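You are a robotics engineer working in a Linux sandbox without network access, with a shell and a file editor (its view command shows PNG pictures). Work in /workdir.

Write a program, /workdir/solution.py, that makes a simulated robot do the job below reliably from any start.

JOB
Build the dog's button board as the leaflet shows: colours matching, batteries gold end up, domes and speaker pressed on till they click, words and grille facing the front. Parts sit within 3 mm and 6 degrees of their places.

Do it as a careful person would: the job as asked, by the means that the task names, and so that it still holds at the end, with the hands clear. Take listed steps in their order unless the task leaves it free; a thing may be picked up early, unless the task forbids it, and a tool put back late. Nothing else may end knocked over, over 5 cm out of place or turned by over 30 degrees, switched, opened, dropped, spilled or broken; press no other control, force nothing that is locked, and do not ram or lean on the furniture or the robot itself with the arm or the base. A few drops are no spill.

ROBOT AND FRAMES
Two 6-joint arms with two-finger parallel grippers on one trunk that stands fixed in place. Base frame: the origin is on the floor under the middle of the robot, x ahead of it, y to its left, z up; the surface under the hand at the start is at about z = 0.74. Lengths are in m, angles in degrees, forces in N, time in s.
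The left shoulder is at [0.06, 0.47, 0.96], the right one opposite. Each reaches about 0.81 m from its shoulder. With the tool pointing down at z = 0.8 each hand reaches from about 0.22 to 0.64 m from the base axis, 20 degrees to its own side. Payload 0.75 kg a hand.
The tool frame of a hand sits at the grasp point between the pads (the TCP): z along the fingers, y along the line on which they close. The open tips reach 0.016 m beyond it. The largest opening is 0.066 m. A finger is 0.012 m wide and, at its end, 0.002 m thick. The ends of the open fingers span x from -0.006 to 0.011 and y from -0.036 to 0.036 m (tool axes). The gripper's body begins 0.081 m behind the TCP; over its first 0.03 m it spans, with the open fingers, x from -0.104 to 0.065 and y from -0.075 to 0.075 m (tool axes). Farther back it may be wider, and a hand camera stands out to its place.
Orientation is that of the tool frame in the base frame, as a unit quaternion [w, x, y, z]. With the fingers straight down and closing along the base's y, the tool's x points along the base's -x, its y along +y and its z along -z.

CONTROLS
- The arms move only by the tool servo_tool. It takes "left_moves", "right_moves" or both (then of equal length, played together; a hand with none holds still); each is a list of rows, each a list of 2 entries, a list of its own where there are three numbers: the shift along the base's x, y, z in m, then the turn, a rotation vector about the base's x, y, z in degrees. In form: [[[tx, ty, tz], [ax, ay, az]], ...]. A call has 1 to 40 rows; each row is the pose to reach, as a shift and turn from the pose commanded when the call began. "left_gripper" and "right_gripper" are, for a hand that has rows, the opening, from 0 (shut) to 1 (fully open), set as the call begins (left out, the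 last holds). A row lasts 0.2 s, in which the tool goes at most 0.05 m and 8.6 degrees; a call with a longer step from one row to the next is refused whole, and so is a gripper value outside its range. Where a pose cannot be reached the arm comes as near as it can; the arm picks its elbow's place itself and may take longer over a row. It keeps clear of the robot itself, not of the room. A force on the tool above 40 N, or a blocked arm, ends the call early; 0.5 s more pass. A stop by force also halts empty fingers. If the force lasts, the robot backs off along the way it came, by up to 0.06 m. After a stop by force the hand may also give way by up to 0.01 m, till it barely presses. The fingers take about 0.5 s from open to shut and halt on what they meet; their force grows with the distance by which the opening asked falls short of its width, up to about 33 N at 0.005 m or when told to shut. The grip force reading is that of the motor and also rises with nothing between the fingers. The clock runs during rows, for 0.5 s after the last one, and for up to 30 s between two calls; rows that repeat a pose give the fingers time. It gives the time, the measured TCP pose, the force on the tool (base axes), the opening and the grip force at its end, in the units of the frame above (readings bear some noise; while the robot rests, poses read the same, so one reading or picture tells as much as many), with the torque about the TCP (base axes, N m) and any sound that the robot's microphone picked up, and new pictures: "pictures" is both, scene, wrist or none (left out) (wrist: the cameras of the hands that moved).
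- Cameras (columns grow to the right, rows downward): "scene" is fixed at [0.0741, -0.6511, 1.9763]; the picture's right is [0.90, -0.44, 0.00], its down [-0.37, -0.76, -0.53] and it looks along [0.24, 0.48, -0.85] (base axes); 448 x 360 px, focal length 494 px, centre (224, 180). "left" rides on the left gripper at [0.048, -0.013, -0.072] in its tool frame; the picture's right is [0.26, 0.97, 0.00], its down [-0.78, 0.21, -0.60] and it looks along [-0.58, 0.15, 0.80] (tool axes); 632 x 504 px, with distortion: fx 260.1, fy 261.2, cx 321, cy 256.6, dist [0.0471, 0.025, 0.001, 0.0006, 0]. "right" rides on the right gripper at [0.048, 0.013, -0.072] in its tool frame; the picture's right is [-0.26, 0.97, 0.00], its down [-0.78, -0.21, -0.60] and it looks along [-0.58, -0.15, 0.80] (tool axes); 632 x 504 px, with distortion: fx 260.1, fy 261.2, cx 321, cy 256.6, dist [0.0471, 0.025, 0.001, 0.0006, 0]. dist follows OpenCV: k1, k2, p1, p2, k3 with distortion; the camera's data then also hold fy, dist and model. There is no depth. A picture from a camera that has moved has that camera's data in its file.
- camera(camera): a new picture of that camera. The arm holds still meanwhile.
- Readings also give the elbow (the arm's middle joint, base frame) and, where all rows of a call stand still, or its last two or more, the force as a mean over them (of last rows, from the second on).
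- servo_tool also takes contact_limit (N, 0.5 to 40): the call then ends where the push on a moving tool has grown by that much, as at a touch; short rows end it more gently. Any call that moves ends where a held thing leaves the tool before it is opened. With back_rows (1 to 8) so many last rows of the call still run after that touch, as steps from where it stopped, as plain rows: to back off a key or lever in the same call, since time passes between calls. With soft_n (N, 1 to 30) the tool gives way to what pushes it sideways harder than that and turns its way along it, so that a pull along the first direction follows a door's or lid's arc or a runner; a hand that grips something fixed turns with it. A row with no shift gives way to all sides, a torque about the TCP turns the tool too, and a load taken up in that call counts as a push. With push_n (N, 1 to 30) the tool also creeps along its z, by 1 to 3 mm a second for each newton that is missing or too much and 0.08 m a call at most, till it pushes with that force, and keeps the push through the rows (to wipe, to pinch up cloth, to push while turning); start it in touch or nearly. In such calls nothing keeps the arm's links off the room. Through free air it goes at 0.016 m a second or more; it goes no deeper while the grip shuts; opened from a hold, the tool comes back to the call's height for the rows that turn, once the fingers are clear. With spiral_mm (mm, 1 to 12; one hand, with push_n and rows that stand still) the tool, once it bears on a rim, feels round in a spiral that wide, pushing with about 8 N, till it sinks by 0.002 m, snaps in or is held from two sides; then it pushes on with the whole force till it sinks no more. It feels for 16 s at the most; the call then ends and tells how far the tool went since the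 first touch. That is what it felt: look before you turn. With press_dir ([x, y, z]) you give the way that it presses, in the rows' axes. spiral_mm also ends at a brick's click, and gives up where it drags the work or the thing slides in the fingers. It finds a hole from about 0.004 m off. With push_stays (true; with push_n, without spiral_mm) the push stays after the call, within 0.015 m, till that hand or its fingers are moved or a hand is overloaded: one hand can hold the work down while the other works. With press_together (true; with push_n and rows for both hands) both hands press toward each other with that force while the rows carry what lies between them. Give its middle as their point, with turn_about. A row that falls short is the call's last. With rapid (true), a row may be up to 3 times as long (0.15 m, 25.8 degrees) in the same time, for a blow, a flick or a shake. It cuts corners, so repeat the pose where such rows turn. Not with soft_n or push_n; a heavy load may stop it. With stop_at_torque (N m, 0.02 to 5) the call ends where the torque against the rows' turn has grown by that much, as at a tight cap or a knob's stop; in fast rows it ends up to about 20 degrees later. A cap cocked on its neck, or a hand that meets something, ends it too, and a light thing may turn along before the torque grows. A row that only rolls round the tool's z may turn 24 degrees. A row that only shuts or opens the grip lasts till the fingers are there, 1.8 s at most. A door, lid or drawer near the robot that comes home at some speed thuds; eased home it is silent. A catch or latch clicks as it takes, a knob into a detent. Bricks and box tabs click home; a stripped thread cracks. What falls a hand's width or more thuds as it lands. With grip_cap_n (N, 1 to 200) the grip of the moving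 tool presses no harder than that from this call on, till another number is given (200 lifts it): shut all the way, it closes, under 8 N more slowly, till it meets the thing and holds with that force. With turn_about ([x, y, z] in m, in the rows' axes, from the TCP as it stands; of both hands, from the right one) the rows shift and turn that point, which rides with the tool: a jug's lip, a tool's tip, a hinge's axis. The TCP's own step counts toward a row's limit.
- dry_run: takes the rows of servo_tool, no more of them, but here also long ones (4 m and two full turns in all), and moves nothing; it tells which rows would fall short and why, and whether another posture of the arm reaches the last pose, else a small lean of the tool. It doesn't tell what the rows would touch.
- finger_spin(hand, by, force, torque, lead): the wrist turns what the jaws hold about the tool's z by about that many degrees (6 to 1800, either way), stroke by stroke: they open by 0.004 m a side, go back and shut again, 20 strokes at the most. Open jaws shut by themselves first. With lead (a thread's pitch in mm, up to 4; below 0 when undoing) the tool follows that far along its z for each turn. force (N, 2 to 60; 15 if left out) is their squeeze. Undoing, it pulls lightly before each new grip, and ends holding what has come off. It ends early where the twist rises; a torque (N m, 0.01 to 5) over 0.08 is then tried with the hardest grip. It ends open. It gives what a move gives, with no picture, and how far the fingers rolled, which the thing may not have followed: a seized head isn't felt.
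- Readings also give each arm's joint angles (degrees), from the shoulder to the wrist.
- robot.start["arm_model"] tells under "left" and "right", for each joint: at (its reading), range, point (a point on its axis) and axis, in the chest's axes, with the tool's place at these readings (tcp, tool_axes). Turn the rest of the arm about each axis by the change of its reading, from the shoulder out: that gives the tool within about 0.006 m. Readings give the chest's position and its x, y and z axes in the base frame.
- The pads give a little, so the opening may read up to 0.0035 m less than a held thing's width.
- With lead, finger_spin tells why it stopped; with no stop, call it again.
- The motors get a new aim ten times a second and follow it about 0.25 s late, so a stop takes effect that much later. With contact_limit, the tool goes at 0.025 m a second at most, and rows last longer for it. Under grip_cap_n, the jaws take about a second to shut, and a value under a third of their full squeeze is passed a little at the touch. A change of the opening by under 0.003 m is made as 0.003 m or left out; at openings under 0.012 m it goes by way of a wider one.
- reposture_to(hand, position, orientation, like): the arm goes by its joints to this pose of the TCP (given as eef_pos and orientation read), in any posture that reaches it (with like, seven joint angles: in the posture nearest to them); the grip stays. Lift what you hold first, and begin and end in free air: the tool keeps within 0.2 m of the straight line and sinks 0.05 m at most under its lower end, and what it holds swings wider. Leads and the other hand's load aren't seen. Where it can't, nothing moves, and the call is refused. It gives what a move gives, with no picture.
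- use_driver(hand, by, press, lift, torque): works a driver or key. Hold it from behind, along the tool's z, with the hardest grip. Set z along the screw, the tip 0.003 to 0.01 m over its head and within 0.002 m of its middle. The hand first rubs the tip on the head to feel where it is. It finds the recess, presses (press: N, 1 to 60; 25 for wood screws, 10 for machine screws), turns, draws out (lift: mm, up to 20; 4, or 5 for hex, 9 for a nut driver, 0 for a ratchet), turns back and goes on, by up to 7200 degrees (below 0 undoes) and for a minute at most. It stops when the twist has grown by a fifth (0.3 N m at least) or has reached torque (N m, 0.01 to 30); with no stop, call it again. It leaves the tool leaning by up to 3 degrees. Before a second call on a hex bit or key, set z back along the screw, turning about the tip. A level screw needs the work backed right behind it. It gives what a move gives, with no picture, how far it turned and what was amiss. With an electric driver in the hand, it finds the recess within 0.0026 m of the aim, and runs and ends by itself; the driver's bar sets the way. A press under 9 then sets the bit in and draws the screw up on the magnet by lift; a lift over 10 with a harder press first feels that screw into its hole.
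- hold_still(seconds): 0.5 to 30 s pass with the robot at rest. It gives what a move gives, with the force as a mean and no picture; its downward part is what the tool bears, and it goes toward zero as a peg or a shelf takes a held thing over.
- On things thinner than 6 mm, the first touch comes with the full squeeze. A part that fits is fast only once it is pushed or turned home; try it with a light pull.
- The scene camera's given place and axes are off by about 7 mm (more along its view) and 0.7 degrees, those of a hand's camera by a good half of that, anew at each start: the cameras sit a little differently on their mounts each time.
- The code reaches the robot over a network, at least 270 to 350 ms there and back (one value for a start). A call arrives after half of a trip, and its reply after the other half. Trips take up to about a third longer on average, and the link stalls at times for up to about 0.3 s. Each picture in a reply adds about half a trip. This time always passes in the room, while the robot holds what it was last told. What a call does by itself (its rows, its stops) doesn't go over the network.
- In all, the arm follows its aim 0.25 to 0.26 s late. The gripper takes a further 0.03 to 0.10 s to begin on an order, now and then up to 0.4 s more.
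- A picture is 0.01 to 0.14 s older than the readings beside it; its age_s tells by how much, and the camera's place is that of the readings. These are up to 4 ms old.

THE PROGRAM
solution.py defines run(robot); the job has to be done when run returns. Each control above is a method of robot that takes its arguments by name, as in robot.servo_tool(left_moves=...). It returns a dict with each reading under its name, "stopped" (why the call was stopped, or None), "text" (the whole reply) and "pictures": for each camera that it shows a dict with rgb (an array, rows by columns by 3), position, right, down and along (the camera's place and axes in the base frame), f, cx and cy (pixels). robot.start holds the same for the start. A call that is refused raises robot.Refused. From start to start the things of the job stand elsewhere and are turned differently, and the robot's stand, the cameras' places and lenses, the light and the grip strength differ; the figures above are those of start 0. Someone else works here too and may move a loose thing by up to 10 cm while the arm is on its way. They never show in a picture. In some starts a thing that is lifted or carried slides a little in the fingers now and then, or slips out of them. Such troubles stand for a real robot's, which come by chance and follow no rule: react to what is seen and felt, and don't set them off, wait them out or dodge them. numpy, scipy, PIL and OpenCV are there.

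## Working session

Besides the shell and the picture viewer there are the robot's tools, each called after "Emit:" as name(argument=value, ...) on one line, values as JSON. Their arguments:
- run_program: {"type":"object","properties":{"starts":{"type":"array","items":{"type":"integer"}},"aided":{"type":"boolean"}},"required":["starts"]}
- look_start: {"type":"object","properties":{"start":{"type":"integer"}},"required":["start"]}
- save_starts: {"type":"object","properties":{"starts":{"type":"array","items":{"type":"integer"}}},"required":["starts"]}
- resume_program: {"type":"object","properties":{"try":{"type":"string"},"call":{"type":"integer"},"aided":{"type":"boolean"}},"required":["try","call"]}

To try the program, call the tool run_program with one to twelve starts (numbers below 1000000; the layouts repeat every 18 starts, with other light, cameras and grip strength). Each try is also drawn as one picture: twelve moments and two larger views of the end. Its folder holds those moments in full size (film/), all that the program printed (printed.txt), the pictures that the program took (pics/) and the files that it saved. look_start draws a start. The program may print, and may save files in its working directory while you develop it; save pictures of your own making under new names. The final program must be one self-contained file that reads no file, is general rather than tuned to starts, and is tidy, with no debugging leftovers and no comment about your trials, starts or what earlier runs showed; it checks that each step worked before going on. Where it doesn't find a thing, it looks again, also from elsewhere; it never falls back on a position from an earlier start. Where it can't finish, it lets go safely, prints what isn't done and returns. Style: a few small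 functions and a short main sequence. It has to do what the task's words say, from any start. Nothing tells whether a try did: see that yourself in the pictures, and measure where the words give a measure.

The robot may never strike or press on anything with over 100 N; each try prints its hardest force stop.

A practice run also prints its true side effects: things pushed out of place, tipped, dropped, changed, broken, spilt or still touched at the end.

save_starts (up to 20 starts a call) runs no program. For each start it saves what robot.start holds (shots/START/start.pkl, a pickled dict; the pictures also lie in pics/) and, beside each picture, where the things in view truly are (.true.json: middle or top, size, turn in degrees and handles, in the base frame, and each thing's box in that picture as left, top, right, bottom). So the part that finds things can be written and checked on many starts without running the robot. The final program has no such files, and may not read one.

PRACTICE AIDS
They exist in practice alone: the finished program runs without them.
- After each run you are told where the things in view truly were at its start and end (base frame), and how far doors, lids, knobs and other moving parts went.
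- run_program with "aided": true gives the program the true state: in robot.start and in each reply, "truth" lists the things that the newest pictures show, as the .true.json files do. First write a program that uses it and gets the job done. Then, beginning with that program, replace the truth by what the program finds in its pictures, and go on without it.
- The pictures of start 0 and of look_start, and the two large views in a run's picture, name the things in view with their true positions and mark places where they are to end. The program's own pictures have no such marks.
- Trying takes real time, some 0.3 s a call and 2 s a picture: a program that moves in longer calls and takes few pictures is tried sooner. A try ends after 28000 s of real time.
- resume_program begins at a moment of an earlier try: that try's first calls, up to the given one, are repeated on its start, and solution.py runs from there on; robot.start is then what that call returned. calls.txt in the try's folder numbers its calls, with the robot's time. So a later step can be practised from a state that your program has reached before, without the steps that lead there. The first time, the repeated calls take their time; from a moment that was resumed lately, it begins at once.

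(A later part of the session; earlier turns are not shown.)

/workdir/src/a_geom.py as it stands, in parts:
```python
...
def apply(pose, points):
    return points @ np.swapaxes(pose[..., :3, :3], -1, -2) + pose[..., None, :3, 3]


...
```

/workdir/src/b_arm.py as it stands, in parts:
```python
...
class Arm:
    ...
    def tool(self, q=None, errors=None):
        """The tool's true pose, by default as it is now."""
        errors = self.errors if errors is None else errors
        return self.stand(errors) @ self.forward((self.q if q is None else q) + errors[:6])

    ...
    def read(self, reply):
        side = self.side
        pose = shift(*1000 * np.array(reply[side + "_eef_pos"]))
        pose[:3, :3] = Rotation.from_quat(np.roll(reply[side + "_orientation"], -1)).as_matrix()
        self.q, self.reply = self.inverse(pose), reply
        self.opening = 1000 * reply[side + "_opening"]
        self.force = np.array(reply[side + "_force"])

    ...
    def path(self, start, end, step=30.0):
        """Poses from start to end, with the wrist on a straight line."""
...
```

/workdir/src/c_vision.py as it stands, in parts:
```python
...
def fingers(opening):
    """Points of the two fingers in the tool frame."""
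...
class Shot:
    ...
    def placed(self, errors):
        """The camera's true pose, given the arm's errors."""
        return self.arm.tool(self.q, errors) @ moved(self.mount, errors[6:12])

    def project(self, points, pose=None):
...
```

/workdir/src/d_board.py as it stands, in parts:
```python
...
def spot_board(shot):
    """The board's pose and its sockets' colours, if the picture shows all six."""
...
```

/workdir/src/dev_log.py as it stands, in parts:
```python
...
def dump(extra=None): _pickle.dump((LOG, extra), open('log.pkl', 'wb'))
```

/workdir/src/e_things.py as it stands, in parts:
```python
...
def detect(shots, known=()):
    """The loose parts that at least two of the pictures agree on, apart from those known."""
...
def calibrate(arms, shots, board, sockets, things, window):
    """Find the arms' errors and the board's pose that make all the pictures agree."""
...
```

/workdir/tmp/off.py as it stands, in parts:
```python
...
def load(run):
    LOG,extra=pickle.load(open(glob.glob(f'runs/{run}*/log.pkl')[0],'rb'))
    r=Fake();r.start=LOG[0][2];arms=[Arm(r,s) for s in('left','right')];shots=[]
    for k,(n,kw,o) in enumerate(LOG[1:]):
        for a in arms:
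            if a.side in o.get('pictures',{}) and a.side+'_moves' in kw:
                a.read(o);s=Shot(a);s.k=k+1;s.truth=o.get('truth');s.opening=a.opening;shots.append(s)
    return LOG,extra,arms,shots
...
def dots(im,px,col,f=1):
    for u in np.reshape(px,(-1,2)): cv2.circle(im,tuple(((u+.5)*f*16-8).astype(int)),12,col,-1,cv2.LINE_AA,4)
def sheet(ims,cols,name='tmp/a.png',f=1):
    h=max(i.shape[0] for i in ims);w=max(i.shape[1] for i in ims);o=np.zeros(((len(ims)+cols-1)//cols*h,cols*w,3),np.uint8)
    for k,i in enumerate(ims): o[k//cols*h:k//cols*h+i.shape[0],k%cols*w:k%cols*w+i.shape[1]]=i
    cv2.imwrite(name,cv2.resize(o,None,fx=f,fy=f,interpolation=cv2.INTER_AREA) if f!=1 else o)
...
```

View /workdir/tmp/a.png

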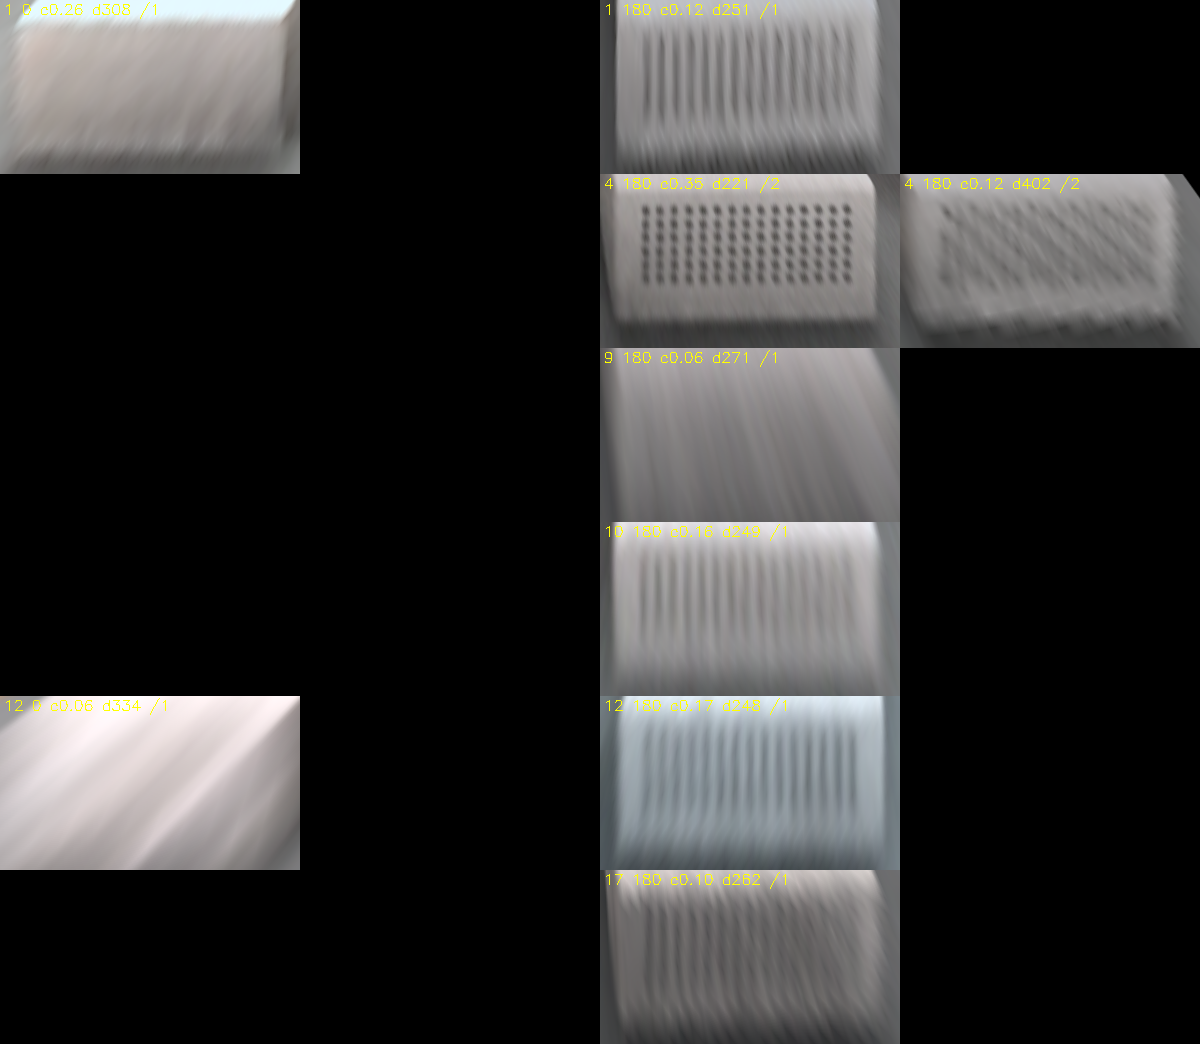

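```bash
cd /workdir; cat > tmp/t21.py <<'E'
exec(open('tmp/off.py').read())
import os
LOG,_,arms,shots=load('011_start7')
if not os.path.exists('tmp/E11.pkl'):
    S=[s for s in shots if s.k<76]
    for s in S:
        got=spot_board(s)
        if got:break
    board,sockets=got
    for w in (40,8): board=calibrate(arms,S,board,sockets,[],w)
    th=detect(S);board=calibrate(arms,S,board,sockets,[t for t in th if t.kind in('base','dome')],6)
    pickle.dump(([a.errors for a in arms],board,sockets),open('tmp/E11.pkl','wb'))
E,board,sockets=pickle.load(open('tmp/E11.pkl','rb'))
for a,e in zip(arms,E): a.errors=e
for s in shots: s.pose=s.placed(s.arm.errors)
if __name__=='__main__':
  ims=[]
  for k in (82,167,185,77):
    s=[s for s in shots if s.k==k][0];im=np.clip((s.rgb/1.5)**0.6*255,0,255).astype(np.uint8)[:,:,::-1].copy()
    for f in fingers(s.opening):
        P=apply(s.arm.tool(s.q),f);cv2.polylines(im,[cv2.convexHull(s.project(P).astype(np.int32))],True,(0,255,255));dots(im,s.project(P),(0,0,255))
    ims.append(im)
  sheet(ims,2)
E
python3 tmp/t21.py
```

```text
(no output)
```

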